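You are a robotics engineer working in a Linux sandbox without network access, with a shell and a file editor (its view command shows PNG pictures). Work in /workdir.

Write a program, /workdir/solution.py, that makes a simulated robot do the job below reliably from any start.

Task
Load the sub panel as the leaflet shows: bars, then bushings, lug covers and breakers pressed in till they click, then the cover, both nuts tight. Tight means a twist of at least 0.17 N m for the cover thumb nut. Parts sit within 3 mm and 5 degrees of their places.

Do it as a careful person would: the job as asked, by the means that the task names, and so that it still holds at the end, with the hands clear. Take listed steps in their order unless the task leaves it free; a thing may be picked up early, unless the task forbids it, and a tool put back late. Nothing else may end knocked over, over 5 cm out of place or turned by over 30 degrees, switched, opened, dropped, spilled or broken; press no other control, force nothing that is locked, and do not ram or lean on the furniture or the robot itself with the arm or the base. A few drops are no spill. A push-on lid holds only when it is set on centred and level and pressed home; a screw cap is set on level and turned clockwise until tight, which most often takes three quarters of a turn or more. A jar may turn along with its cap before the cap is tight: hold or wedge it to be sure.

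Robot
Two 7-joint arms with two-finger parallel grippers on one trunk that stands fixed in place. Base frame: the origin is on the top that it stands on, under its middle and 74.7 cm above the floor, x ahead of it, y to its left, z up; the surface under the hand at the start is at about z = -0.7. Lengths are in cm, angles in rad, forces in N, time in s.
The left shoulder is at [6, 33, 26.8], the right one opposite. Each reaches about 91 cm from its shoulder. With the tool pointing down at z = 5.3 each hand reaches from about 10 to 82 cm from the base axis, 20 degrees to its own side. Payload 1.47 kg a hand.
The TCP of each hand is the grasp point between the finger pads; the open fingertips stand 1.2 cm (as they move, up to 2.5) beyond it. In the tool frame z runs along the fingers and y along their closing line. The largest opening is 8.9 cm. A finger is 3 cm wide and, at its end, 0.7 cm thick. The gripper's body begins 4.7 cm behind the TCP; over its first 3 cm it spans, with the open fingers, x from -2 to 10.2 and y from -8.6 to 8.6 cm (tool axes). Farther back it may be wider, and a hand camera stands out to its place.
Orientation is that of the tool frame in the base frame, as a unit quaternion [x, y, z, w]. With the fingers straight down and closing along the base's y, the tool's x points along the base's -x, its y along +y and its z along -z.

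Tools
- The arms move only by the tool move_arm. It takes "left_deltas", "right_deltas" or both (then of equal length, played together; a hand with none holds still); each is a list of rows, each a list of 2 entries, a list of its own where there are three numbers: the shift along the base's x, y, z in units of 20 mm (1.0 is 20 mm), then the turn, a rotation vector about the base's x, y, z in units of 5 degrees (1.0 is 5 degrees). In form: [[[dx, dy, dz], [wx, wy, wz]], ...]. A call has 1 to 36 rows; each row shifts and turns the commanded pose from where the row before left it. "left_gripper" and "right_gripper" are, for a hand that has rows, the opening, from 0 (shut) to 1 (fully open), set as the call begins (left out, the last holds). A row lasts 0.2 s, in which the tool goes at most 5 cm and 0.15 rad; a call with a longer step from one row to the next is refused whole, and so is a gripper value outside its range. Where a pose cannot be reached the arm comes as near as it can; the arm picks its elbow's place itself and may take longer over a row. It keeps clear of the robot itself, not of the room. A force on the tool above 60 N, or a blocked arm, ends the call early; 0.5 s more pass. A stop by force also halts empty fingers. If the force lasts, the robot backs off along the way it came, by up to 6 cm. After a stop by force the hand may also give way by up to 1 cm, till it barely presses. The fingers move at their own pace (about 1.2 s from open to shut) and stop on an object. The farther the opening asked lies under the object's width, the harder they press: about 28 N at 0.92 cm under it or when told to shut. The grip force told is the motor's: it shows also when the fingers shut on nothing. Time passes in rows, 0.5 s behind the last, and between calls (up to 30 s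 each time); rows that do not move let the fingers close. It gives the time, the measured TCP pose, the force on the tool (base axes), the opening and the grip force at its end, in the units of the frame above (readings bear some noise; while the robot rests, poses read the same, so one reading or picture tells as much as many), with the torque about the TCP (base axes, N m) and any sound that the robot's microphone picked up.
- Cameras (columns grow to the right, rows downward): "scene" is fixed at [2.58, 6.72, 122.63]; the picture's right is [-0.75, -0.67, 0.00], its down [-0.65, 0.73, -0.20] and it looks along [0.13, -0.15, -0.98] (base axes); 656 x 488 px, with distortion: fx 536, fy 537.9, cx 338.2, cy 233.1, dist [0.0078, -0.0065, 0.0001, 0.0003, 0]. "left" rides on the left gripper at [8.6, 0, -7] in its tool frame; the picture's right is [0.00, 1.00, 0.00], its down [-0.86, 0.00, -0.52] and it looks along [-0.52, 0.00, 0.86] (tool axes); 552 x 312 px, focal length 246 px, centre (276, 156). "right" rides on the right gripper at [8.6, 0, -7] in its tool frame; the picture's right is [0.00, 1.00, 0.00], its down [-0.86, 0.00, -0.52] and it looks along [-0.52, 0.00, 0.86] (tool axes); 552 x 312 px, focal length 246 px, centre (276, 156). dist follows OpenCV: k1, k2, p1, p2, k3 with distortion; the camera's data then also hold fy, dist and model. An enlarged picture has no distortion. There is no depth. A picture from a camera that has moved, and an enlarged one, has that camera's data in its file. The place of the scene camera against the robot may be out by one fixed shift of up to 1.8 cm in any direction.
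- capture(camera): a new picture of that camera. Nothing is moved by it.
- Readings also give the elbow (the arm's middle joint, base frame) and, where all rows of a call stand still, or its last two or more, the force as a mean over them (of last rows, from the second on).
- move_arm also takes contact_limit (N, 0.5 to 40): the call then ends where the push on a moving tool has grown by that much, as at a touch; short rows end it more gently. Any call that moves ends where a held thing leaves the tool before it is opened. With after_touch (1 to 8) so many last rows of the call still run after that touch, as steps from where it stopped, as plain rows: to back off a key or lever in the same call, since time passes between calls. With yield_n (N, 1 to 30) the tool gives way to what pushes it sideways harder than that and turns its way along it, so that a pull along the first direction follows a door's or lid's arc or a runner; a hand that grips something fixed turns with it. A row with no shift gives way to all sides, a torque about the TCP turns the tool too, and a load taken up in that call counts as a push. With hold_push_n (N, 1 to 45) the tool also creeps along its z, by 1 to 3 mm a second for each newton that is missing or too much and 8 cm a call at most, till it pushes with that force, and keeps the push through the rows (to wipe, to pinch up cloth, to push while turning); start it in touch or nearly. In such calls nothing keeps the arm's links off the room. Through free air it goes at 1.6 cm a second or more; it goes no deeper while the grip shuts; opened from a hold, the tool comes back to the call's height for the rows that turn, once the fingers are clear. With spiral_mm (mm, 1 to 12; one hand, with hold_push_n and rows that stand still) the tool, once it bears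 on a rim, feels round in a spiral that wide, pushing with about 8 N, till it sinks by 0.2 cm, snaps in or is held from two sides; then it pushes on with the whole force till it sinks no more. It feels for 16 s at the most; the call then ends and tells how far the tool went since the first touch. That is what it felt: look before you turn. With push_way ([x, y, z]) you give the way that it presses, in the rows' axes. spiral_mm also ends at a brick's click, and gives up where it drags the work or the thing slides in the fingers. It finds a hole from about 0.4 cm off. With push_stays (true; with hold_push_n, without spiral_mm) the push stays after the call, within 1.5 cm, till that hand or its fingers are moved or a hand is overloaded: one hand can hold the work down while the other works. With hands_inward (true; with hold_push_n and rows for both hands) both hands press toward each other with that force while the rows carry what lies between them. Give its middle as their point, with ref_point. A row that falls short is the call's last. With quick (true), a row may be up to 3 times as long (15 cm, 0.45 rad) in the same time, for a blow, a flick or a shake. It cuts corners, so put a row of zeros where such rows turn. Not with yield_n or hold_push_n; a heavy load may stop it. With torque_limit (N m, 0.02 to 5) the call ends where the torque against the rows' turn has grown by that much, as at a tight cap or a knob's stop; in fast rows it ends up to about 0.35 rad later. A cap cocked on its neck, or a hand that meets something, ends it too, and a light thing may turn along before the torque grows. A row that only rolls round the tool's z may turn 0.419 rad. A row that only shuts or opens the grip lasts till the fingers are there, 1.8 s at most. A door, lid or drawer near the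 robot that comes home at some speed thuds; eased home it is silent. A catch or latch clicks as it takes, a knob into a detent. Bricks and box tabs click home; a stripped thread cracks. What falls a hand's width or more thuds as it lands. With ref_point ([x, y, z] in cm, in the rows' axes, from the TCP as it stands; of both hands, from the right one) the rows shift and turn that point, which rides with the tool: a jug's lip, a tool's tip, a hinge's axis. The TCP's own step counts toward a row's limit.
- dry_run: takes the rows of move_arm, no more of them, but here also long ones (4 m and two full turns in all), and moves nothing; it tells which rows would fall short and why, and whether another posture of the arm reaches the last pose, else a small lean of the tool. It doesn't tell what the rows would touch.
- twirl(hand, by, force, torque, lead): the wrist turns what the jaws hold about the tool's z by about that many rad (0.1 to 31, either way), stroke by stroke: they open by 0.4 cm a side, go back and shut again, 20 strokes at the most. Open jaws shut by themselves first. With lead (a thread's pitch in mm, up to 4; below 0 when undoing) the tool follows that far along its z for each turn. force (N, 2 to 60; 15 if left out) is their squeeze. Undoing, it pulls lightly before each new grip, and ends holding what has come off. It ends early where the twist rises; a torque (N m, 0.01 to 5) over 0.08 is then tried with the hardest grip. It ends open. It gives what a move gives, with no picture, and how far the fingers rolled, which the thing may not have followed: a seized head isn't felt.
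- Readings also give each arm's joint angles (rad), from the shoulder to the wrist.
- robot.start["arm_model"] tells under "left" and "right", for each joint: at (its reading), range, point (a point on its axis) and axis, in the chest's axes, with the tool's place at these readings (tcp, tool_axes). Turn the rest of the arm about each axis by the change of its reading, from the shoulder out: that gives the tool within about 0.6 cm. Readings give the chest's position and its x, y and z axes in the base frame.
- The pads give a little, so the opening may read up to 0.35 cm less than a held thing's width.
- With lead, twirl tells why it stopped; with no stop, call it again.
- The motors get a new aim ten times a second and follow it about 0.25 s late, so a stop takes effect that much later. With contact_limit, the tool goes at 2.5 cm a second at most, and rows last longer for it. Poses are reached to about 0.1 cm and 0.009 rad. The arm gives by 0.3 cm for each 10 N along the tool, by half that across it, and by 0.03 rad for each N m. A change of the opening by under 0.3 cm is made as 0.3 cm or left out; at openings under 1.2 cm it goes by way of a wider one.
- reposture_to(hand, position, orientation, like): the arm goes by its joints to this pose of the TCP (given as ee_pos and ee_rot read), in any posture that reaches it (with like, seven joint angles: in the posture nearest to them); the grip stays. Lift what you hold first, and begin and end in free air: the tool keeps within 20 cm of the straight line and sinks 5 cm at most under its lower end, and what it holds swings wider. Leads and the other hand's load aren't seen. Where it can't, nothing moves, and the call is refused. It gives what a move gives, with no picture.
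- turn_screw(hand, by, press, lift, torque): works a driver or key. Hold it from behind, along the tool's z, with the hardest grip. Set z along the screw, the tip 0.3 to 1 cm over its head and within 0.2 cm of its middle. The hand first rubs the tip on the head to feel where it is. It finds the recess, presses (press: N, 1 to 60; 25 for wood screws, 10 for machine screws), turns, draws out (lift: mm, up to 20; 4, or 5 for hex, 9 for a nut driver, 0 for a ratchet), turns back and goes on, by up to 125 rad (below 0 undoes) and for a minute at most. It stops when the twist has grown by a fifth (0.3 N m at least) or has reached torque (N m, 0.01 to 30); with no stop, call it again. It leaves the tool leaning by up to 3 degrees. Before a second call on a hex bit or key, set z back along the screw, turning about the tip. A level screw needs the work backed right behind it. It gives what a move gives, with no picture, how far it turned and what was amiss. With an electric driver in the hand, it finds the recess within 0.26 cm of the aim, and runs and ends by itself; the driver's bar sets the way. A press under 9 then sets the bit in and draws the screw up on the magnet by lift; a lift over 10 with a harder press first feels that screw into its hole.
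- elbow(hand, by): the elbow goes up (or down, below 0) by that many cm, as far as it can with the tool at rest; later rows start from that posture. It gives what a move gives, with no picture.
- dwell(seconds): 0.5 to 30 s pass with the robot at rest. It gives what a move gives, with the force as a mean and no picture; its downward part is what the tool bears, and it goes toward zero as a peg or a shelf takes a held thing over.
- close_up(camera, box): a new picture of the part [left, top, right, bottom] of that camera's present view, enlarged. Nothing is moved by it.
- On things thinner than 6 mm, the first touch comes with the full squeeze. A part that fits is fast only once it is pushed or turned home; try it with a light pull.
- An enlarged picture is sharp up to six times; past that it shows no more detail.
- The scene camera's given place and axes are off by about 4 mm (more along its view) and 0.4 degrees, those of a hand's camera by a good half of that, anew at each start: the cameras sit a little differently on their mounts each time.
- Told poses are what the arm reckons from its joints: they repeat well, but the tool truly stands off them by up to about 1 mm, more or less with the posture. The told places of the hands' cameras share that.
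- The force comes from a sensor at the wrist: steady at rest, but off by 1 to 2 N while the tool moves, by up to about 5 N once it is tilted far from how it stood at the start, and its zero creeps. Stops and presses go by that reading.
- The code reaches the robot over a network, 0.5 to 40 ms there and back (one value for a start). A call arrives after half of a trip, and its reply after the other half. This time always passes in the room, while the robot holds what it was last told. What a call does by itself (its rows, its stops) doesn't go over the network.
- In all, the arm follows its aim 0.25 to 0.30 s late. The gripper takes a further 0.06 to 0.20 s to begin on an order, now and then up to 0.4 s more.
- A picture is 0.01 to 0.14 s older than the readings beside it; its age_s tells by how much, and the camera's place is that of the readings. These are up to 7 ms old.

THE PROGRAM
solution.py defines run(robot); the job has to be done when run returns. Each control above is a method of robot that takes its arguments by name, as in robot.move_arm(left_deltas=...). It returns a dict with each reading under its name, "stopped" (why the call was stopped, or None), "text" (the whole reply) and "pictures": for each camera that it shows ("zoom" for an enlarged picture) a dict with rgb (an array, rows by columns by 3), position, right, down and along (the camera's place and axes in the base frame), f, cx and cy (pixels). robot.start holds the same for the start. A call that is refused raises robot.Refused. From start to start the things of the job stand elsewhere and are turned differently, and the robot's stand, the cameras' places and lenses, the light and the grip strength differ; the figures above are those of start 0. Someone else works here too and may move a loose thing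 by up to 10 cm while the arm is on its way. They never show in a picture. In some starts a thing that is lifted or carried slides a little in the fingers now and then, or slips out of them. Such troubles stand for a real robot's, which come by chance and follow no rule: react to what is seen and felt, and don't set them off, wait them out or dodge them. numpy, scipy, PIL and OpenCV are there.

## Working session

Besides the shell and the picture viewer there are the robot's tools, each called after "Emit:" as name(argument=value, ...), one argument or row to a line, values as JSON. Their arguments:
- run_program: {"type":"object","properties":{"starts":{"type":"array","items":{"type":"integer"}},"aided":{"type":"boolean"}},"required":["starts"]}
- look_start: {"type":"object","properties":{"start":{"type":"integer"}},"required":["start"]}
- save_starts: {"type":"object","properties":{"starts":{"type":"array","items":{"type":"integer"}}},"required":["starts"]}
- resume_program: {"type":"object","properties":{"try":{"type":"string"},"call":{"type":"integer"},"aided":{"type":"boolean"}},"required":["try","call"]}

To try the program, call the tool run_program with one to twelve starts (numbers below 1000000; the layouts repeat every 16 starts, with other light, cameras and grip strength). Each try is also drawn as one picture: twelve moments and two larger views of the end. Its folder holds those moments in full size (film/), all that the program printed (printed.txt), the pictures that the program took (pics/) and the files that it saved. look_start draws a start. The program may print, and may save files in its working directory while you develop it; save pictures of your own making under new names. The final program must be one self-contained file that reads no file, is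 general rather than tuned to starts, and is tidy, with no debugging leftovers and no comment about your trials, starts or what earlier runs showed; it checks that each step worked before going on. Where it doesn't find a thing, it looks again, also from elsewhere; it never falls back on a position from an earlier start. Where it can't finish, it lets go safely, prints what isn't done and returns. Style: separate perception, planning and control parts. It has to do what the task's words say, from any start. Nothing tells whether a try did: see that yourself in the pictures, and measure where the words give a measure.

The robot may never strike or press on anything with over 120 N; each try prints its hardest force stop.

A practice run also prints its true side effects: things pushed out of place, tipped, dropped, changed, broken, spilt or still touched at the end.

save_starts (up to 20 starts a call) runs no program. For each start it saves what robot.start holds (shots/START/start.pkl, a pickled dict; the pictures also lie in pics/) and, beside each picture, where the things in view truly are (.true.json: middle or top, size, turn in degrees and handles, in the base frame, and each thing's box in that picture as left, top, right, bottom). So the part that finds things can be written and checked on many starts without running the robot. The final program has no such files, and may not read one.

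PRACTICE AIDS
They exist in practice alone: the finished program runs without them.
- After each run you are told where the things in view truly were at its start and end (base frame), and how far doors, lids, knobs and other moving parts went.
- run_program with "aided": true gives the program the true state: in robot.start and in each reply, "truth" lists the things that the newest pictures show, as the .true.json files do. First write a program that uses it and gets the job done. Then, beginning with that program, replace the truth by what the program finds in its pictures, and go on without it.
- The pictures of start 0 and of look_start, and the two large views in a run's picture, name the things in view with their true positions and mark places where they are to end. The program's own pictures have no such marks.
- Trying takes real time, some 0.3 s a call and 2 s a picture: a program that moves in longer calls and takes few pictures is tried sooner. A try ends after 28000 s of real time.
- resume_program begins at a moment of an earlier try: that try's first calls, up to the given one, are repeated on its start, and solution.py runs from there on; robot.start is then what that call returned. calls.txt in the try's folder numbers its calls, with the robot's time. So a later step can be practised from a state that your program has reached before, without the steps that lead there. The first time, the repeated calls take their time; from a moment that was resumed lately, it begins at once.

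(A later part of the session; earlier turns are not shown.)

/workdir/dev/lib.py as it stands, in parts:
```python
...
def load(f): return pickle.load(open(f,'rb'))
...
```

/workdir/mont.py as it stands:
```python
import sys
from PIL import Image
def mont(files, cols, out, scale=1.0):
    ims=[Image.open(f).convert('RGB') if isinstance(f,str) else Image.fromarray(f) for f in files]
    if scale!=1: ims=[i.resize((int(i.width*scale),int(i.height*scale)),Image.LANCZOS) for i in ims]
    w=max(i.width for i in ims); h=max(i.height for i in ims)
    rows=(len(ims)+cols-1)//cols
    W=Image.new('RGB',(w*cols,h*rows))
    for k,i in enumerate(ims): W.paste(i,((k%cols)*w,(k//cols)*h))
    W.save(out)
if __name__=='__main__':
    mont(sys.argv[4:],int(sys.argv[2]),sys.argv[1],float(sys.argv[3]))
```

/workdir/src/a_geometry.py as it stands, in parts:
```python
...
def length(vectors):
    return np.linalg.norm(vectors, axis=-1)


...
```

```bash
cd /workdir; cat src/d_motion.py src/f_control.py dev/lib.py dev/t_det.py dev/x6.py
```

```text
# =============================================================================
# Planning: the arms' postures and paths
# =============================================================================

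class Chain:
    """Kinematics and outline of one arm; every method takes stacks of postures."""

    def __init__(self, start, name):
        model = start["arm_model"][name]
        chest = shift(*start["chest position"])
        chest[:3, :3] = np.transpose(start["chest axes"])
        self.points = moved(chest, np.array(model["point"], float))
        self.axes = np.array(model["axis"]) @ chest[:3, :3].T
        self.axes /= length(self.axes)[:, None]
        self.limits = np.array(model["range"], float)
        self.shoulder = self.points[0].copy()
        self.side = np.sign(self.shoulder[1])
        tool = shift(*model["tcp"])
        tool[:3, :3] = Rotation.from_matrix(np.transpose(model["tool_axes"])).as_matrix()
        undo = self.frames(-np.array([model["at"]]), reverse=True)[0]
        self.straight_tool = undo[7] @ chest @ tool
        self.points = np.array([moved(undo[k], self.points[k:k + 1])[0] for k in range(7)])
        self.axes = np.array([undo[k, :3, :3] @ self.axes[k] for k in range(7)])
        self._fill_with_balls()

    def _fill_with_balls(self):
        balls = []
        for link, a, b, radius in LINKS:
            for share in np.linspace(0, 1, int(length(np.subtract(b, a)) / 3.5) + 2):
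                centre = np.add(a, share * np.subtract(b, a)) * (1, -self.side, 1)
                balls.append((link, *(centre + self.shoulder), radius))
        hand = ([(0, y, z, 4.0) for y in (-2, 2) for z in (-7.5, -12.5)]
                + [(0, y, -6, 2.2) for y in (-6.5, 6.5)] + [(0, y, -1, 2.6) for y in (-4, 0, 4)]
                + [(-4.5, 0, -9.8, 2.6), (9.2, 0, -8.2, 2.2), (5.5, 0, -10.2, 1.6)])
        for *centre, radius in hand:
            balls.append((7, *moved(self.straight_tool, np.array([centre]))[0], radius))
        balls = np.array(balls)
        self.links, self.centres, self.radii = balls[:, 0].astype(int), balls[:, 1:4], balls[:, 4]
        a, b = self.links[:, None], self.links[None, :]
        self.pairs = np.nonzero(((a <= 1) & (b >= 4)) | ((a <= 3) & (b >= 6))
                                | ((a == 2) & (b == 5)) | ((a == 4) & (b == 7)))

    def frames(self, postures, reverse=False):
        """How each link has moved from its place in the straight arm: (n, 8, 4, 4)."""
        frames = np.tile(np.eye(4), (len(postures), 8, 1, 1))
        for k, (axis, point) in enumerate(zip(self.axes, self.points)):
            cross = np.cross(np.eye(3), axis)
            angle = postures[:, k, None, None]
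            step = frames[:, 7].copy()
            step[:, :3, :3] += np.sin(angle) * cross + (1 - np.cos(angle)) * (cross @ cross)
            step[:, :3, 3] = point - step[:, :3, :3] @ point
            if reverse:
                step = frames[:, k] @ step @ inverse(frames[:, k])
            frames[:, k + 1] = step @ frames[:, k] if reverse else frames[:, k] @ step
        return frames

    def tool(self, postures):
        return self.frames(postures)[:, 7] @ self.straight_tool

    def jacobian(self, frames):
        """Tool motion for each joint, with 20 cm counted like one radian."""
        axes = np.einsum("nkij,kj->nki", frames[:, :7, :3, :3], self.axes)
        points = np.einsum("nkij,kj->nki", frames[:, :7, :3, :3], self.points)
        tcp = (frames[:, 7] @ self.straight_tool)[:, None, :3, 3]
        arms = tcp - points - frames[:, :7, :3, 3]
        return np.concatenate([np.cross(axes, arms) / 20, axes], 2).transpose(0, 2, 1)

    def follow(self, postures, poses, steps=5, frozen=()):
        """The postures that least joint motion leads to, and whether they reach the poses."""
        postures = postures.copy()
        for step in range(steps + 1):
            frames = self.frames(postures)
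            error = gap(frames[:, 7] @ self.straight_tool, poses) / (20, 20, 20, 1, 1, 1)
            if step == steps:
                break
            jacobian = self.jacobian(frames)
            jacobian[:, :, list(frozen)] = 0
            damping = (1e-4 + 0.05 * (error ** 2).sum(1))[:, None, None] * np.eye(6)
            back = jacobian.transpose(0, 2, 1)
            change = back @ np.linalg.solve(jacobian @ back + damping, error[..., None])
            postures += change[..., 0]
        return postures, length(error) < 2e-3

    def postures_for(self, poses):
        """Postures that reach the poses, and the number of the pose that each reaches."""
        swings = np.array([0, -0.5, 0.5, -1.0, 1.0, -1.6, 0, -0.9, 0.9])
        flips = np.array([0, 0, 0, 0, 0, 0, 1, 1, 1])
        owner = np.repeat(np.arange(len(poses)), len(swings))
        swings, flips = np.tile(swings, len(poses)), np.tile(flips, len(poses))
        wrist = poses[owner, :3, 3] - 25 * poses[owner, :3, 2] - self.shoulder
        reach = np.clip(length(wrist), 20, 62)
        seeds = np.zeros((len(owner), 7))
        seeds[:, 0] = -self.side * np.arctan2(wrist[:, 1], wrist[:, 0]) - swings
        seeds[:, 1] = np.interp(reach, (20, 40, 62), (-0.6, 0.1, 1.0))
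        seeds[:, 2] = swings
        seeds[:, 3] = np.interp(reach, (20, 40, 62), (2.6, 1.9, 0.8))
        seeds[:, 4] = np.pi * flips
        seeds[:, 5] = np.where(flips, -0.6, 1.0)
        wanted = np.swapaxes(self.tool(seeds)[:, :3, :3], 1, 2) @ poses[owner, :3, :3]
        seeds[:, 6] = -self.side * np.arctan2(wanted[:, 1, 0] - wanted[:, 0, 1],
                                              wanted[:, 0, 0] + wanted[:, 1, 1])
        postures, good = self.follow(seeds, poses[owner], 14, frozen=[2])
        postures[:, ::2] = (postures[:, ::2] + np.pi) % (2 * np.pi) - np.pi
        good &= self.slack(postures) > 0.08
        return postures[good], owner[good]

    def slack(self, postures):
        """How far the postures stay from the nearest joint stop."""
        return np.minimum(postures - self.limits[:, 0], self.limits[:, 1] - postures).min(-1)

    def balls(self, postures):
        frames = self.frames(postures)[:, self.links]
        return np.einsum("nkij,kj->nki", frames[..., :3, :3], self.centres) + frames[..., :3, 3]

    def self_clearance(self, balls):
        a, b = self.pairs
        balls = balls.astype(np.float32)
        return (length(balls[:, a] - balls[:, b]) - self.radii[a] - self.radii[b]).min(1)

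    def awkwardness(self, postures):
        """Low for postures far from the stops, with the elbow up and the tool nimble."""
        frames = self.frames(postures)
        elbow = moved(frames[:, 3], self.points[3:4])[:, 0] - self.shoulder
        jacobian = self.jacobian(frames)
        nimble = np.sqrt(np.abs(np.linalg.eigvalsh(jacobian @ jacobian.transpose(0, 2, 1))[:, 0]))
        return (12 * np.maximum(0, 0.5 - self.slack(postures)) + 0.1 * (30 - elbow[:, 2])
                + 20 * np.maximum(0, 0.3 - nimble) + 0.3 * np.abs(postures[:, 2])
                + 0.2 * np.abs(postures[:, 4]))


class Space:
    """The room as one arm meets it: things to keep clear of, and the other arm."""

    def __init__(self, chain, obstacles, other_balls, other_radii):
        self.chain, self.obstacles = chain, obstacles
        self.other_balls, self.other_radii = other_balls.astype(np.float32), other_radii

    def _from_other_arm(self, points, radii):
        flat = points.reshape(-1, 3).astype(np.float32)
        square = ((flat ** 2).sum(1)[:, None] + (self.other_balls ** 2).sum(1)
                  - 2 * flat @ self.other_balls.T)
        apart = (np.sqrt(np.maximum(square, 0)) - self.other_radii).min(1)
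        return (apart.reshape(points.shape[:2]) - radii).min(1)

    def link_clearance(self, postures):
        """Room round the arm's links; the hand counts only against the robot itself."""
        chain = self.chain
        balls = chain.balls(postures)
        links = (chain.links >= 2) & (chain.links < 7)
        room = (self.obstacles.distance(balls[:, links], 12) - chain.radii[links]).min(1)
        return np.minimum.reduce([room, chain.self_clearance(balls) + 1.0,
                                  self._from_other_arm(balls, chain.radii) - 1.5])

    def clearance(self, postures, cargo):
        """Room round the whole arm; cargo holds points of hand and load, in the tool frame."""
        points = moved(self.chain.tool(postures), cargo)
        own = self.chain.balls(postures)[:, self.chain.links <= 4]
        tips = points[:, ::7]
        apart = length(tips[:, :, None] - own[:, None]) - self.chain.radii[self.chain.links <= 4]
        return np.minimum.reduce([self.link_clearance(postures), apart.min((1, 2)),
                                  self.obstacles.distance(points, 4).min(1),
                                  self._from_other_arm(points, 0.0) - 1.5])

    def tracks(self, paths, near=None):
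        """Ways to lead the tool along paths of poses (n, steps, 4, 4), the best first.

        Each is (cost, number of the path, postures along it).
        """
        postures, owner = self.chain.postures_for(paths[:, -1])
        if not len(owner):
            return []
        track = [postures]
        good = np.ones(len(owner), bool)
        for step in range(paths.shape[1] - 2, -1, -1):
            postures, reached = self.chain.follow(postures, paths[owner, step])
            good &= reached & (self.chain.slack(postures) > 0.08)
            track.insert(0, postures)
        track, owner = np.stack(track, 1)[good], owner[good]
        if not len(owner):
            return []
        flat = track.reshape(-1, 7)
        room = self.link_clearance(flat).reshape(len(owner), -1).min(1)
        cost = (self.chain.awkwardness(flat).reshape(len(owner), -1).max(1)
                + 0.6 * np.maximum(0, 4.5 - room))
        if near is not None:
            cost += 0.3 * length(track[:, 0] - near)
        return [(cost[k], owner[k], track[k]) for k in np.argsort(cost) if room[k] > 1.0]

    def _stepping_stones(self, start, goal, cargo, margin, scatter):
        between = start + np.linspace(0, 1, 5)[:, None] * (goal - start)
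        stones = []
        for height in (5, 12, 22):
            poses = shift(z=height) @ self.chain.tool(between)
            postures, reached = self.chain.follow(between, poses, 10)
            stones.append(postures[reached])
        stones = np.concatenate(stones + [between])
        extra = stones[RANDOM.integers(len(stones), size=120)] + RANDOM.normal(0, scatter, (120, 7))
        stones = np.concatenate([stones, extra])
        stones = stones[self.chain.slack(stones) > 0.08]
        return stones[self.clearance(stones, cargo) > margin][:70]

    def route(self, start, goal, cargo, margin=2.5):
        """Postures to pass on a clear way from start to goal, the goal included."""
        ends = self.clearance(np.array([start, goal]), cargo)

        def is_clear(a, b):
            count = int(np.abs(b - a).max() / 0.05) + 2
            line = a + np.linspace(0, 1, count)[:, None] * (b - a)
            tcp = self.chain.tool(np.concatenate([line, [start, goal]]))[:, :3, 3]
            need = np.minimum(margin, np.min([ends[k] - 0.3 + 0.1 * length(tcp[:-2] - tcp[k - 2])
                                              for k in (0, 1)], axis=0))
            return bool((self.clearance(line, cargo) > need).all())

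        if is_clear(start, goal):
            return [goal]
        for scatter in (0.3, 0.6, 0.9):
            nodes = [start, goal, *self._stepping_stones(start, goal, cargo, margin, scatter)]
            queue, done, checks = [(0.0, 0.0, [0])], set(), 0
            while queue and checks < 250:
                _, spent, path = heapq.heappop(queue)
                if path[-1] in done:
                    continue
                checks += 1
                if len(path) > 1 and not is_clear(nodes[path[-2]], nodes[path[-1]]):
                    continue
                if path[-1] == 1:
                    return [nodes[k] for k in path[1:]]
                done.add(path[-1])
                for k in set(range(len(nodes))) - done:
                    cost = spent + 0.3 + length(nodes[k] - nodes[path[-1]])
                    guess = cost + 1.5 * length(nodes[k] - goal) + 0.3 * (k != 1)
                    heapq.heappush(queue, (guess, cost, path + [k]))
        raise Trouble("no clear way for the arm")


def looking(eye, target, rolls=range(0, 360, 30)):
    """Tool poses whose camera stands at the eye and looks at the target."""
    along = np.subtract(target, eye) / length(np.subtract(target, eye))
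    right = np.cross((1, 0, 0), along)
    camera = shift(*eye)
    camera[:3, :3] = np.transpose([right, np.cross(along, right), along * length(right)])
    camera[:3, :3] /= length(right)
    return np.array([camera @ turn("z", roll) @ inverse(CAMERA) for roll in rolls])


# =============================================================================
# Control: the hands and their cameras
# =============================================================================

class Rig:
    """The link to the robot, with its newest readings."""

    def __init__(self, robot):
        self.robot, self.reading = robot, robot.start
        self.hands = {name: Hand(self, name) for name in ("left", "right")}

    def call(self, tool, **arguments):
        try:
            reply = getattr(self.robot, tool)(**arguments)
        except self.robot.Refused as refusal:
            raise Trouble(f"{tool} was refused: {refusal}") from None
        if "left_ee_pos" in reply:
            self.reading = reply
        return reply

    def other(self, hand):
        return next(h for h in self.hands.values() if h is not hand)


class Hand:
    """One arm with its gripper and camera."""

    def __init__(self, rig, name):
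        self.rig, self.name = rig, name
        self.chain = Chain(rig.reading, name)
        self.aim = self.pose
        self.lens = Lens()

    def read(self, what):
        return np.array(self.rig.reading[f"{self.name}_{what}"], float)

    @property
    def pose(self):
        pose = shift(*self.read("ee_pos"))
        pose[:3, :3] = Rotation.from_quat(self.read("ee_rot")).as_matrix()
        return pose

    @property
    def posture(self):
        return self.read("joint angles")

    @property
    def opening(self):
        return float(self.read("opening"))

    def play(self, steps, opening=None, **options):
        """Run rows given as shifts in cm and rotation vectors in rad."""
        rows = [[(step[:3] / 2).tolist(), (np.degrees(step[3:]) / 5).tolist()] for step in steps]
        options[f"{self.name}_deltas"] = rows
        if opening is not None:
            options[f"{self.name}_gripper"] = float(np.clip(opening / OPEN, 0, 1))
        reply = self.rig.call("move_arm", **options)
        for step in steps:
            self.aim = nudged(self.aim, step)
        if reply["stopped"] or "commanded pose" in reply["text"]:
            self.aim = self.pose
        return reply

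    def glide(self, *goals, pace=2.5, **options):
        """Go in straight lines through the goals, at most pace cm a row."""
        steps, start = [], self.aim
        for goal in goals:
            step = gap(start, goal)
            count = int(max(length(step[:3]) / pace, length(step[3:]) / 0.12)) + 1
            steps += [step / count] * count
            start = goal
        for first in range(0, len(steps), 36):
            reply = self.play(steps[first:first + 36], **options)
            if reply["stopped"]:
                break
        return reply

    def set_opening(self, opening):
        return self.play([np.zeros(6)], opening)

    def swing(self, posture):
        """Go by the joints to the posture, in stretches short enough to foresee."""
        start = self.posture
        count = int(np.abs((posture - start) * (1, 1, 1, 1, 0.6, 1, 0.3)).max() / 0.9) + 1
        for share in np.arange(1, count + 1) / count:
            step = start + share * (posture - start)
            pose = self.chain.tool(step[None])[0]
            reply = self.rig.call(
                "reposture_to", hand=self.name, position=pose[:3, 3].tolist(), like=step.tolist(),
                orientation=Rotation.from_matrix(pose[:3, :3]).as_quat().tolist())
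            self.aim = self.pose
            if reply["stopped"]:
                raise Trouble(f"the {self.name} arm was stopped: {reply['stopped']}")

    def picture(self, window=None):
        """A picture of the whole view, or of a window (left, top, right, bottom) of it."""
        if window is None:
            shot = self.rig.call("capture", camera=self.name)["pictures"][self.name]
        else:
            reply = self.rig.call("close_up", camera=self.name, box=[float(w) for w in window])
            shot = reply["pictures"]["zoom"]
        return View(shot, self.lens, self.pose, self.opening)


import sys,glob,pickle,time,json
sys.path.insert(0,'/workdir'); sys.path.insert(0,'/workdir/dev')
for _f in sorted(glob.glob('/workdir/src/[a-z]*.py')):
    exec(compile(open(_f).read(),_f,'exec'),globals())
from mont import mont
np.set_printoptions(precision=3,suppress=True,linewidth=170)
def load(f): return pickle.load(open(f,'rb'))
def tool_of(st,h):
    T=shift(*st[h+'_ee_pos']); T[:3,:3]=Rotation.from_quat(st[h+'_ee_rot']).as_matrix(); return T
def views_of(L,fixes):
    out=[]
    for p in L:
        h=p['cam']; v=View(p,fixes[h],tool_of(p['st'],h),p['st'][h+'_opening']); v.tag=p.get('tag'); v.hand=h; v.st=p['st']; out.append(v)
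    return out
def overlay(v,items,blockers=Shape(),s=2,spacing=0.25,crop=None):
    im=cv2.resize(v.rgb,None,fx=s,fy=s,interpolation=cv2.INTER_CUBIC)
    for shape,pose in items:
        p,t=visible_edges(v,shape,pose,blockers,spacing)
        if not len(p): continue
        uv,n=edge_normals(v,moved(pose,p),t@pose[:3,:3].T)
        m,c=nearest_edges(v,uv,n,2)
        for q,mm,cc in zip(uv,m,c):
            x,y=((q+0.5)*s-0.5).round().astype(int)
            cv2.circle(im,(int(x),int(y)),1,(0,255,0) if abs(mm)<1 and cc>0.5 else (255,0,255),-1)
    return im
def p6(T): return np.r_[T[:3,3],np.degrees(Rotation.from_matrix(T[:3,:3]).as_rotvec())]

def survey(s):
    fx={'left':Lens(),'right':Lens()}
    V=views_of(load(f'/workdir/data/survey{s}.pkl'),fx)
    for l in fx.values(): l.learn_colours([v for v in V if v.tag=='survey'])
    tr={(t['name'],tuple(t['centre'])):t for v in V for t in v.st.get('truth',[])}
    return V,fx,list(tr.values())
from lib import *
cal=load('/workdir/data/cal.pkl')
NAME={'neutral bar':'silver neutral bar','ground bar':'copper ground bar','60 A breaker':'black double breaker','30 A breaker':'gray double breaker','20 A breaker':'gray single breaker','15 A breaker':'black single breaker','GFI breaker':'white single breaker','bushing':'black cable bushing','lug cover':'yellow lug cover','thumb nut':'cover thumb nut','cover':'gray panel cover'}
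KINDS=[NEUTRAL_BAR,GROUND_BAR,BUSHING,BUSHING,LUG_COVER,LUG_COVER,NUT,NUT]+[BREAKERS[w[0]] for w in WAYS]
_s=sightings
def sightings(*a):
    f=_s(*a); SIGHT.extend(f); return f
for s in map(int,sys.argv[1:]):
    V,fx,tr=survey(s); P,f=cal[s]; SIGHT=[]
    for h in fx: fx[h].fix=f[h]
    if s==27: P[2,3]=-0.4
    t0=time.time()
    known=MAST+PLATES+COLUMNS+(box(15.25,8.75,(0,RIM))+BATTENS).at(P)
    M=TableMap(V,P[2,3],(-10,-95),(82,100),0.5)
    Lf=find_leaflet(M,known); t1=time.time()
    t=[t for t in tr if t['name']=='leaflet'][0]
    e=p6(inverse(shift(t['centre'][0],t['centre'][1],P[2,3])@turn('z',t['yaw']+90)@shift(x=-9.55))@Lf)[[0,1,5]] if Lf is not None else None
    known=known+(box((0,19.5),21,(0,3))).at(Lf)
    C=find_cover(M,known); t2=time.time()
    known=known+box(15.55,9.05,(-2,0.5)).at(C)
    M=TableMap(V,P[2,3],(-6,-85),(72,80),0.25)
    found=find_parts(M,KINDS,known)+[(COVER,C)]
    err=[];bad=[]
    for k,T in found:
        c=(T@k.middle)[:3,3]; t=min([t for t in tr if t['name']==NAME[k.name]],key=lambda t:length(t['centre']-c)); d=c-t['centre']; err.append(d)
        tilt=np.degrees(np.arccos(np.clip(T[2,2],-1,1)))
        if length(d)>0.35 or abs(tilt-t['tilt'])>2: bad.append((k.name,d.round(2),round(tilt),t['tilt']))
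    fs=[min([x[0] for x in SIGHT if x[2] is T]) for k,T in found[:-1]]
    rej=[(round(x[0],2),x[1].name) for x in SIGHT if not any(length((x[2]@x[1].middle)[:2,3]-(T@k.middle)[:2,3])<1 and k is x[1] for k,T in found)]
    print(s,'leaf',e,'n',len(found),'rms',np.sqrt(np.mean(np.square(err),0)).round(2),bad,'min',round(min(fs),2),found[np.argmin(fs)][0].name,'rej',sorted(rej)[::-1][:2],'t %.0f %.0f %.0f'%(t1-t0,t2-t1,time.time()-t2))
    pickle.dump(dict(P=P,L=Lf,parts=[(k.name,T) for k,T in found],st=V[0].st),open(f'/workdir/data/scene{s}.pkl','wb'))
import pickle, time
LOG=[]
_init=View.__init__
def _rec(self,shot,fix,tool,opening):
    _init(self,shot,fix,tool,opening); LOG.append(dict(shot))
View.__init__=_rec
def run(robot):
    np.set_printoptions(precision=2,suppress=True,linewidth=160)
    rig=Rig(robot)
    obst=MAST+PLATES+box((-10,90),120,(-5,11))+box((49,90),120,(0,28))+box((76,99),150,(0,150))
    def go(h,poses):
        o=rig.other(h); S=Space(h.chain,obst,o.chain.balls(o.posture[None])[0],o.chain.radii); cargo=gripper_points(OPEN)[::3]
        for c,k,tr in S.tracks(np.array(poses)[:,None],h.posture):
            if S.clearance(tr,cargo)[0]<2.5: continue
            for q in S.route(h.posture,tr[0],cargo): h.swing(q)
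            return True
        print('none',h.name,poses[0][:3,3]); return False
    V=[]
    def shots(h,tag):
        for w in ((0,0,276,156),(276,0,552,156),(0,156,276,312),(276,156,552,312)):
            V.append(h.picture(w)); p=LOG[-1]; p['tag']=tag; p['cam']=h.name; p['st']={k:v for k,v in rig.reading.items() if k!='pictures'}
    L,R=rig.hands['left'],rig.hands['right']
    park=lambda h: go(h,[shift(22,62*h.chain.side,36)@turn('z',b)@turn('y',180) for b in range(0,360,45)])
    park(L)
    for h in (R,L):
        s=h.chain.side
        for x,y in ((16,62),(48,60),(52,30),(20,16),(34+14*-s,0)):
            if go(h,looking((x,y*s,47),(x+(32-x)*0.3,y*s*0.9,0))): shots(h,'survey')
        if h is R: park(h)
    P,sup=find_panel(TableMap(V,-0.6,(-8,-60),(60,60),0.5))
    for h in (L,R):
        for x,y in ((-18,0),(0,10),(18,0),(0,-10)):
            e,t=moved(P,np.array([(x,y,38),(0,0,4)]))
            if go(h,looking(e,t)): shots(h,'cal')
        park(h)
    P=calibrate(P,V)
    print(P[:3,3],heading(P),sup,rig.reading['time'])
    pickle.dump(LOG,open('survey.pkl','wb'))
```

```bash
cd /workdir/dev; sed -i 's/^_s=sightings/import lib\n_s=sightings/; s/^for s in map/lib.sightings=sightings\nfor s in map/' t_det.py; (python3 t_det.py 16 17 18 19 20 21 22 23 > /tmp/a.txt 2>&1 &) ; python3 t_det.py 24 25 26 27 28 29 30 31 > /tmp/b.txt 2>&1; sleep 5; cat /tmp/a.txt /tmp/b.txt
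```

```text
16 leaf [ 0.115 -0.027 -0.173] n 15 rms [0.05 0.07 0.1 ] [('neutral bar', array([-0.06, -0.07,  0.13]), 180, 0), ('ground bar', array([0.03, 0.  , 0.06]), 180, 0)] min 1.94 bushing rej [(2.23, 'GFI breaker'), (2.19, '20 A breaker')] t 1 1 12
17 leaf [ 0.063  0.103 -0.258] n 15 rms [0.06 0.06 0.08] [('ground bar', array([-0.09,  0.06, -0.08]), 180, 0), ('neutral bar', array([-0.06,  0.07, -0.1 ]), 180, 0)] min 1.84 bushing rej [(2.23, 'GFI breaker'), (2.16, '20 A breaker')] t 1 1 12
18 leaf [ 0.072 -0.106  0.237] n 14 rms [0.06 0.03 0.13] [('neutral bar', array([-0.06,  0.05, -0.19]), 180, 0)] min 2.04 bushing rej [(2.28, '20 A breaker'), (1.89, 'neutral bar')] t 1 1 11
19 leaf [ 0.081 -0.067 -0.018] n 14 rms [0.08 0.12 0.17] [('bushing', array([0.19, 0.09, 0.11]), 90, 0), ('neutral bar', array([-0.02, -0.09, -0.18]), 180, 0), ('ground bar', array([-0.06,  0.37, -0.14]), 180, 0)] min 1.74 bushing rej [(2.27, '20 A breaker'), (1.83, 'ground bar')] t 1 1 12
20 leaf [0.118 0.09  0.179] n 14 rms [0.13 0.14 0.21] [('neutral bar', array([-0.4 ,  0.32, -0.21]), 180, 0), ('ground bar', array([-0.03,  0.18, -0.29]), 180, 0)] min 2.02 bushing rej [(2.19, 'GFI breaker'), (2.17, '20 A breaker')] t 1 1 13
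21 leaf [ 0.023 -0.058  0.368] n 15 rms [0.06 0.04 0.2 ] [('neutral bar', array([ 0.08,  0.03, -0.18]), 180, 0), ('ground bar', array([ 0.03,  0.07, -0.09]), 180, 0), ('thumb nut', array([-0.06, -0.03,  0.52]), 90, 0)] min 1.74 thumb nut rej [(2.3, '20 A breaker'), (2.16, 'GFI breaker')] t 1 1 12
22 leaf [ 0.11   0.028 -0.304] n 14 rms [0.03 0.05 0.09] [('bushing', array([ 0.05, -0.02,  0.25]), 180, 0), ('neutral bar', array([-0.04,  0.11,  0.02]), 180, 0)] min 1.96 bushing rej [(2.43, '15 A breaker'), (2.24, '20 A breaker')] t 1 1 13
23 leaf [ 0.187  0.042 -0.248] n 15 rms [0.06 0.06 0.1 ] [('neutral bar', array([-0.02,  0.08,  0.04]), 180, 0), ('ground bar', array([-0.07, -0.06, -0.04]), 180, 0)] min 2.17 bushing rej [(2.35, '20 A breaker'), (1.62, 'ground bar')] t 1 1 13
24 leaf [0.022 0.091 0.017] n 15 rms [0.06 0.04 0.24] [('ground bar', array([ 0.01, -0.01, -0.09]), 180, 0), ('neutral bar', array([ 0.01, -0.03, -0.33]), 180, 0), ('cover', array([0.12, 0.05, 0.73]), 7, 5)] min 2.06 bushing rej [(2.23, 'GFI breaker'), (2.22, '20 A breaker')] t 1 0 13
25 leaf [ 0.029 -0.073 -0.091] n 15 rms [8.92 7.38 0.14] [('neutral bar', array([-34.54, -28.57,  -0.39]), 90, 0)] min 1.82 neutral bar rej [(2.65, 'neutral bar'), (2.24, '20 A breaker')] t 1 1 12
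26 leaf [-0.001  0.072 -0.127] n 14 rms [0.05 0.05 0.12] [('neutral bar', array([-0.11,  0.01, -0.08]), 180, 0)] min 2.0 bushing rej [(2.24, '20 A breaker'), (2.14, 'GFI breaker')] t 1 1 12
27 leaf [-0.141  0.168 -0.205] n 11 rms [8.48 0.17 0.46] [('30 A breaker', array([-0.03,  0.11, -0.59]), 90, 90), ('20 A breaker', array([-0.  ,  0.07, -0.55]), 90, 90), ('GFI breaker', array([ 0.02,  0.07, -0.49]), 90, 90), ('15 A breaker', array([ 0.04, -0.06, -0.67]), 90, 90), ('15 A breaker', array([-0.27,  0.26, -0.34]), 90, 90), ('bushing', array([-0.14, -0.12,  0.07]), 90, 0), ('neutral bar', array([-0.22,  0.09, -0.08]), 180, 0), ('ground bar', array([ 0.02,  0.04, -0.48]), 90, 0), ('thumb nut', array([-0.07,  0.09, -0.36]), 0, 0), ('thumb nut', array([-28.12,   0.44,   0.16]), 0, 0), ('cover', array([ 0.02, -0.02, -0.73]), 0, 0)] min 1.59 ground bar rej [(2.1, 'GFI breaker'), (2.01, '20 A breaker')] t 1 1 12
28 leaf [ 0.127  0.127 -0.253] n 15 rms [0.04 0.06 0.09] [('neutral bar', array([0.01, 0.09, 0.04]), 180, 0), ('ground bar', array([ 0.07,  0.09, -0.06]), 180, 0)] min 1.97 bushing rej [(2.23, '20 A breaker'), (2.21, 'GFI breaker')] t 1 1 12
29 leaf [ 0.142 -0.075  0.326] n 15 rms [0.06 0.04 0.33] [('neutral bar', array([-0.03, -0.04, -0.03]), 180, 0), ('ground bar', array([ 0.06,  0.01, -0.1 ]), 180, 0), ('cover', array([ 0.03,  0.03, -1.21]), 5, 0)] min 1.98 bushing rej [(2.31, 'GFI breaker'), (2.2, '20 A breaker')] t 1 1 13
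30 leaf [ 0.062  0.104 -0.157] n 15 rms [0.07 0.06 0.13] [('neutral bar', array([-0.02,  0.1 , -0.02]), 180, 0)] min 1.8 bushing rej [(2.28, '20 A breaker'), (1.88, 'neutral bar')] t 1 1 12
31 leaf [ 0.086  0.068 -0.372] n 15 rms [0.09 0.07 0.12] [('bushing', array([ 0.08, -0.06,  0.37]), 90, 0), ('neutral bar', array([-0.28,  0.2 ,  0.04]), 180, 0)] min 1.64 bushing rej [(2.26, 'GFI breaker'), (2.23, '20 A breaker')] t 1 1 13
```

View /workdir/start0/pics/000_scene.png

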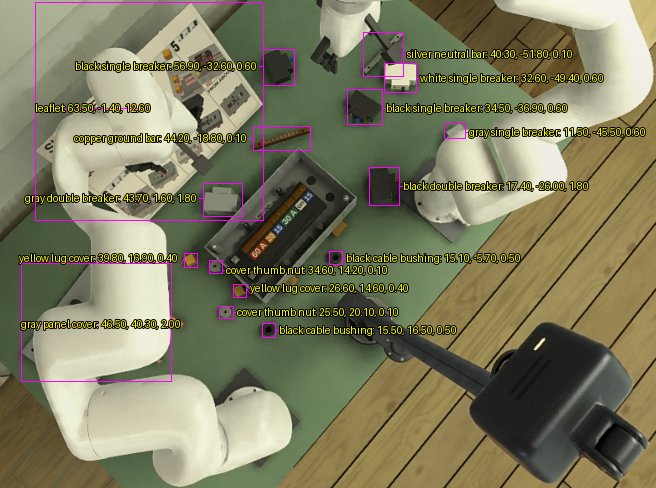

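```bash
cd /workdir/dev; cat > /tmp/q.py <<'E'
from lib import *
import collections
cal=load('/workdir/data/cal.pkl')
C=collections.defaultdict(list)
NAME={'neutral bar':'silver neutral bar','ground bar':'copper ground bar','60 A breaker':'black double breaker','30 A breaker':'gray double breaker','20 A breaker':'gray single breaker','15 A breaker':'black single breaker','GFI breaker':'white single breaker','bushing':'black cable bushing','lug cover':'yellow lug cover','thumb nut':'cover thumb nut','cover':'gray panel cover'}
for s in range(16,32):
    L=load(f'/workdir/data/survey{s}.pkl')
    tr=list({(t['name'],tuple(t['centre'])):t for p in L for t in p['st'].get('truth',[])}.values())
    for t in tr: C[t['name']].append(t.get('tilt'))
    sc=load(f'/workdir/data/scene{s}.pkl')
    for t in tr:
        if t['name'] in NAME.values() and not any(NAME[n]==t['name'] and length(T[:2,3]-t['centre'][:2])<4.5 for n,T in sc['parts']): print(s,'missed',t['name'],t['centre'],t['tilt'])
for k,v in C.items(): print(k,collections.Counter(v))
C=collections.defaultdict(list)
for s in range(16):
    tr={}
    for f in glob.glob(f'/workdir/shots/{s}/**/*.true.json',recursive=True):
        d=json.load(open(f)); d=d if isinstance(d,list) else d.get('things',d)
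        for t in d: tr[(t['name'],tuple(t['centre']))]=t
    for t in tr.values(): C[t['name']].append(t.get('tilt'))
for k,v in C.items(): print(k,collections.Counter(v))
E
cp /tmp/q.py q.py; python3 q.py
```

```text
18 missed black cable bushing [41.7, 6.1, 0.6] 0
19 missed yellow lug cover [50.5, 36.7, 0.1] 0
22 missed black single breaker [43.8, -28.9, 0.8] 90
25 missed silver neutral bar [32.8, -4.8, 0.6] 0
26 missed copper ground bar [1.1, -19.8, 0.1] 0
27 missed black double breaker [12.6, -23.1, 2.1] 90
27 missed black cable bushing [12.9, -5.5, 0.8] 0
27 missed yellow lug cover [47.3, -2.3, 0.7] 0
27 missed cover thumb nut [40.9, -5.9, 0.4] 0
27 missed yellow lug cover [49.3, -18.1, 0.7] 0
silver neutral bar Counter({0: 16})
copper ground bar Counter({0: 16})
gray panel cover Counter({0: 8, 5: 3, 4: 3, 6: 2})
black double breaker Counter({90: 16})
black single breaker Counter({90: 30, 0: 2})
gray double breaker Counter({90: 16})
white single breaker Counter({90: 16})
black cable bushing Counter({0: 32})
yellow lug cover Counter({0: 32})
cover thumb nut Counter({0: 31})
gray single breaker Counter({90: 16})
leaflet Counter({0: 16})
panel cover rest Counter({0: 13, 180: 3})
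silver neutral bar Counter({0: 16})
copper ground bar Counter({0: 16})
gray panel cover Counter({0: 8, 5: 3, 4: 3, 6: 2})
black double breaker Counter({90: 16})
gray single breaker Counter({90: 14})
black single breaker Counter({90: 28, 0: 2})
gray double breaker Counter({90: 15})
white single breaker Counter({90: 15})
black cable bushing Counter({0: 27})
yellow lug cover Counter({0: 31})
cover thumb nut Counter({0: 29})
leaflet Counter({0: 15})
panel cover rest Counter({0: 7, 180: 1})
```

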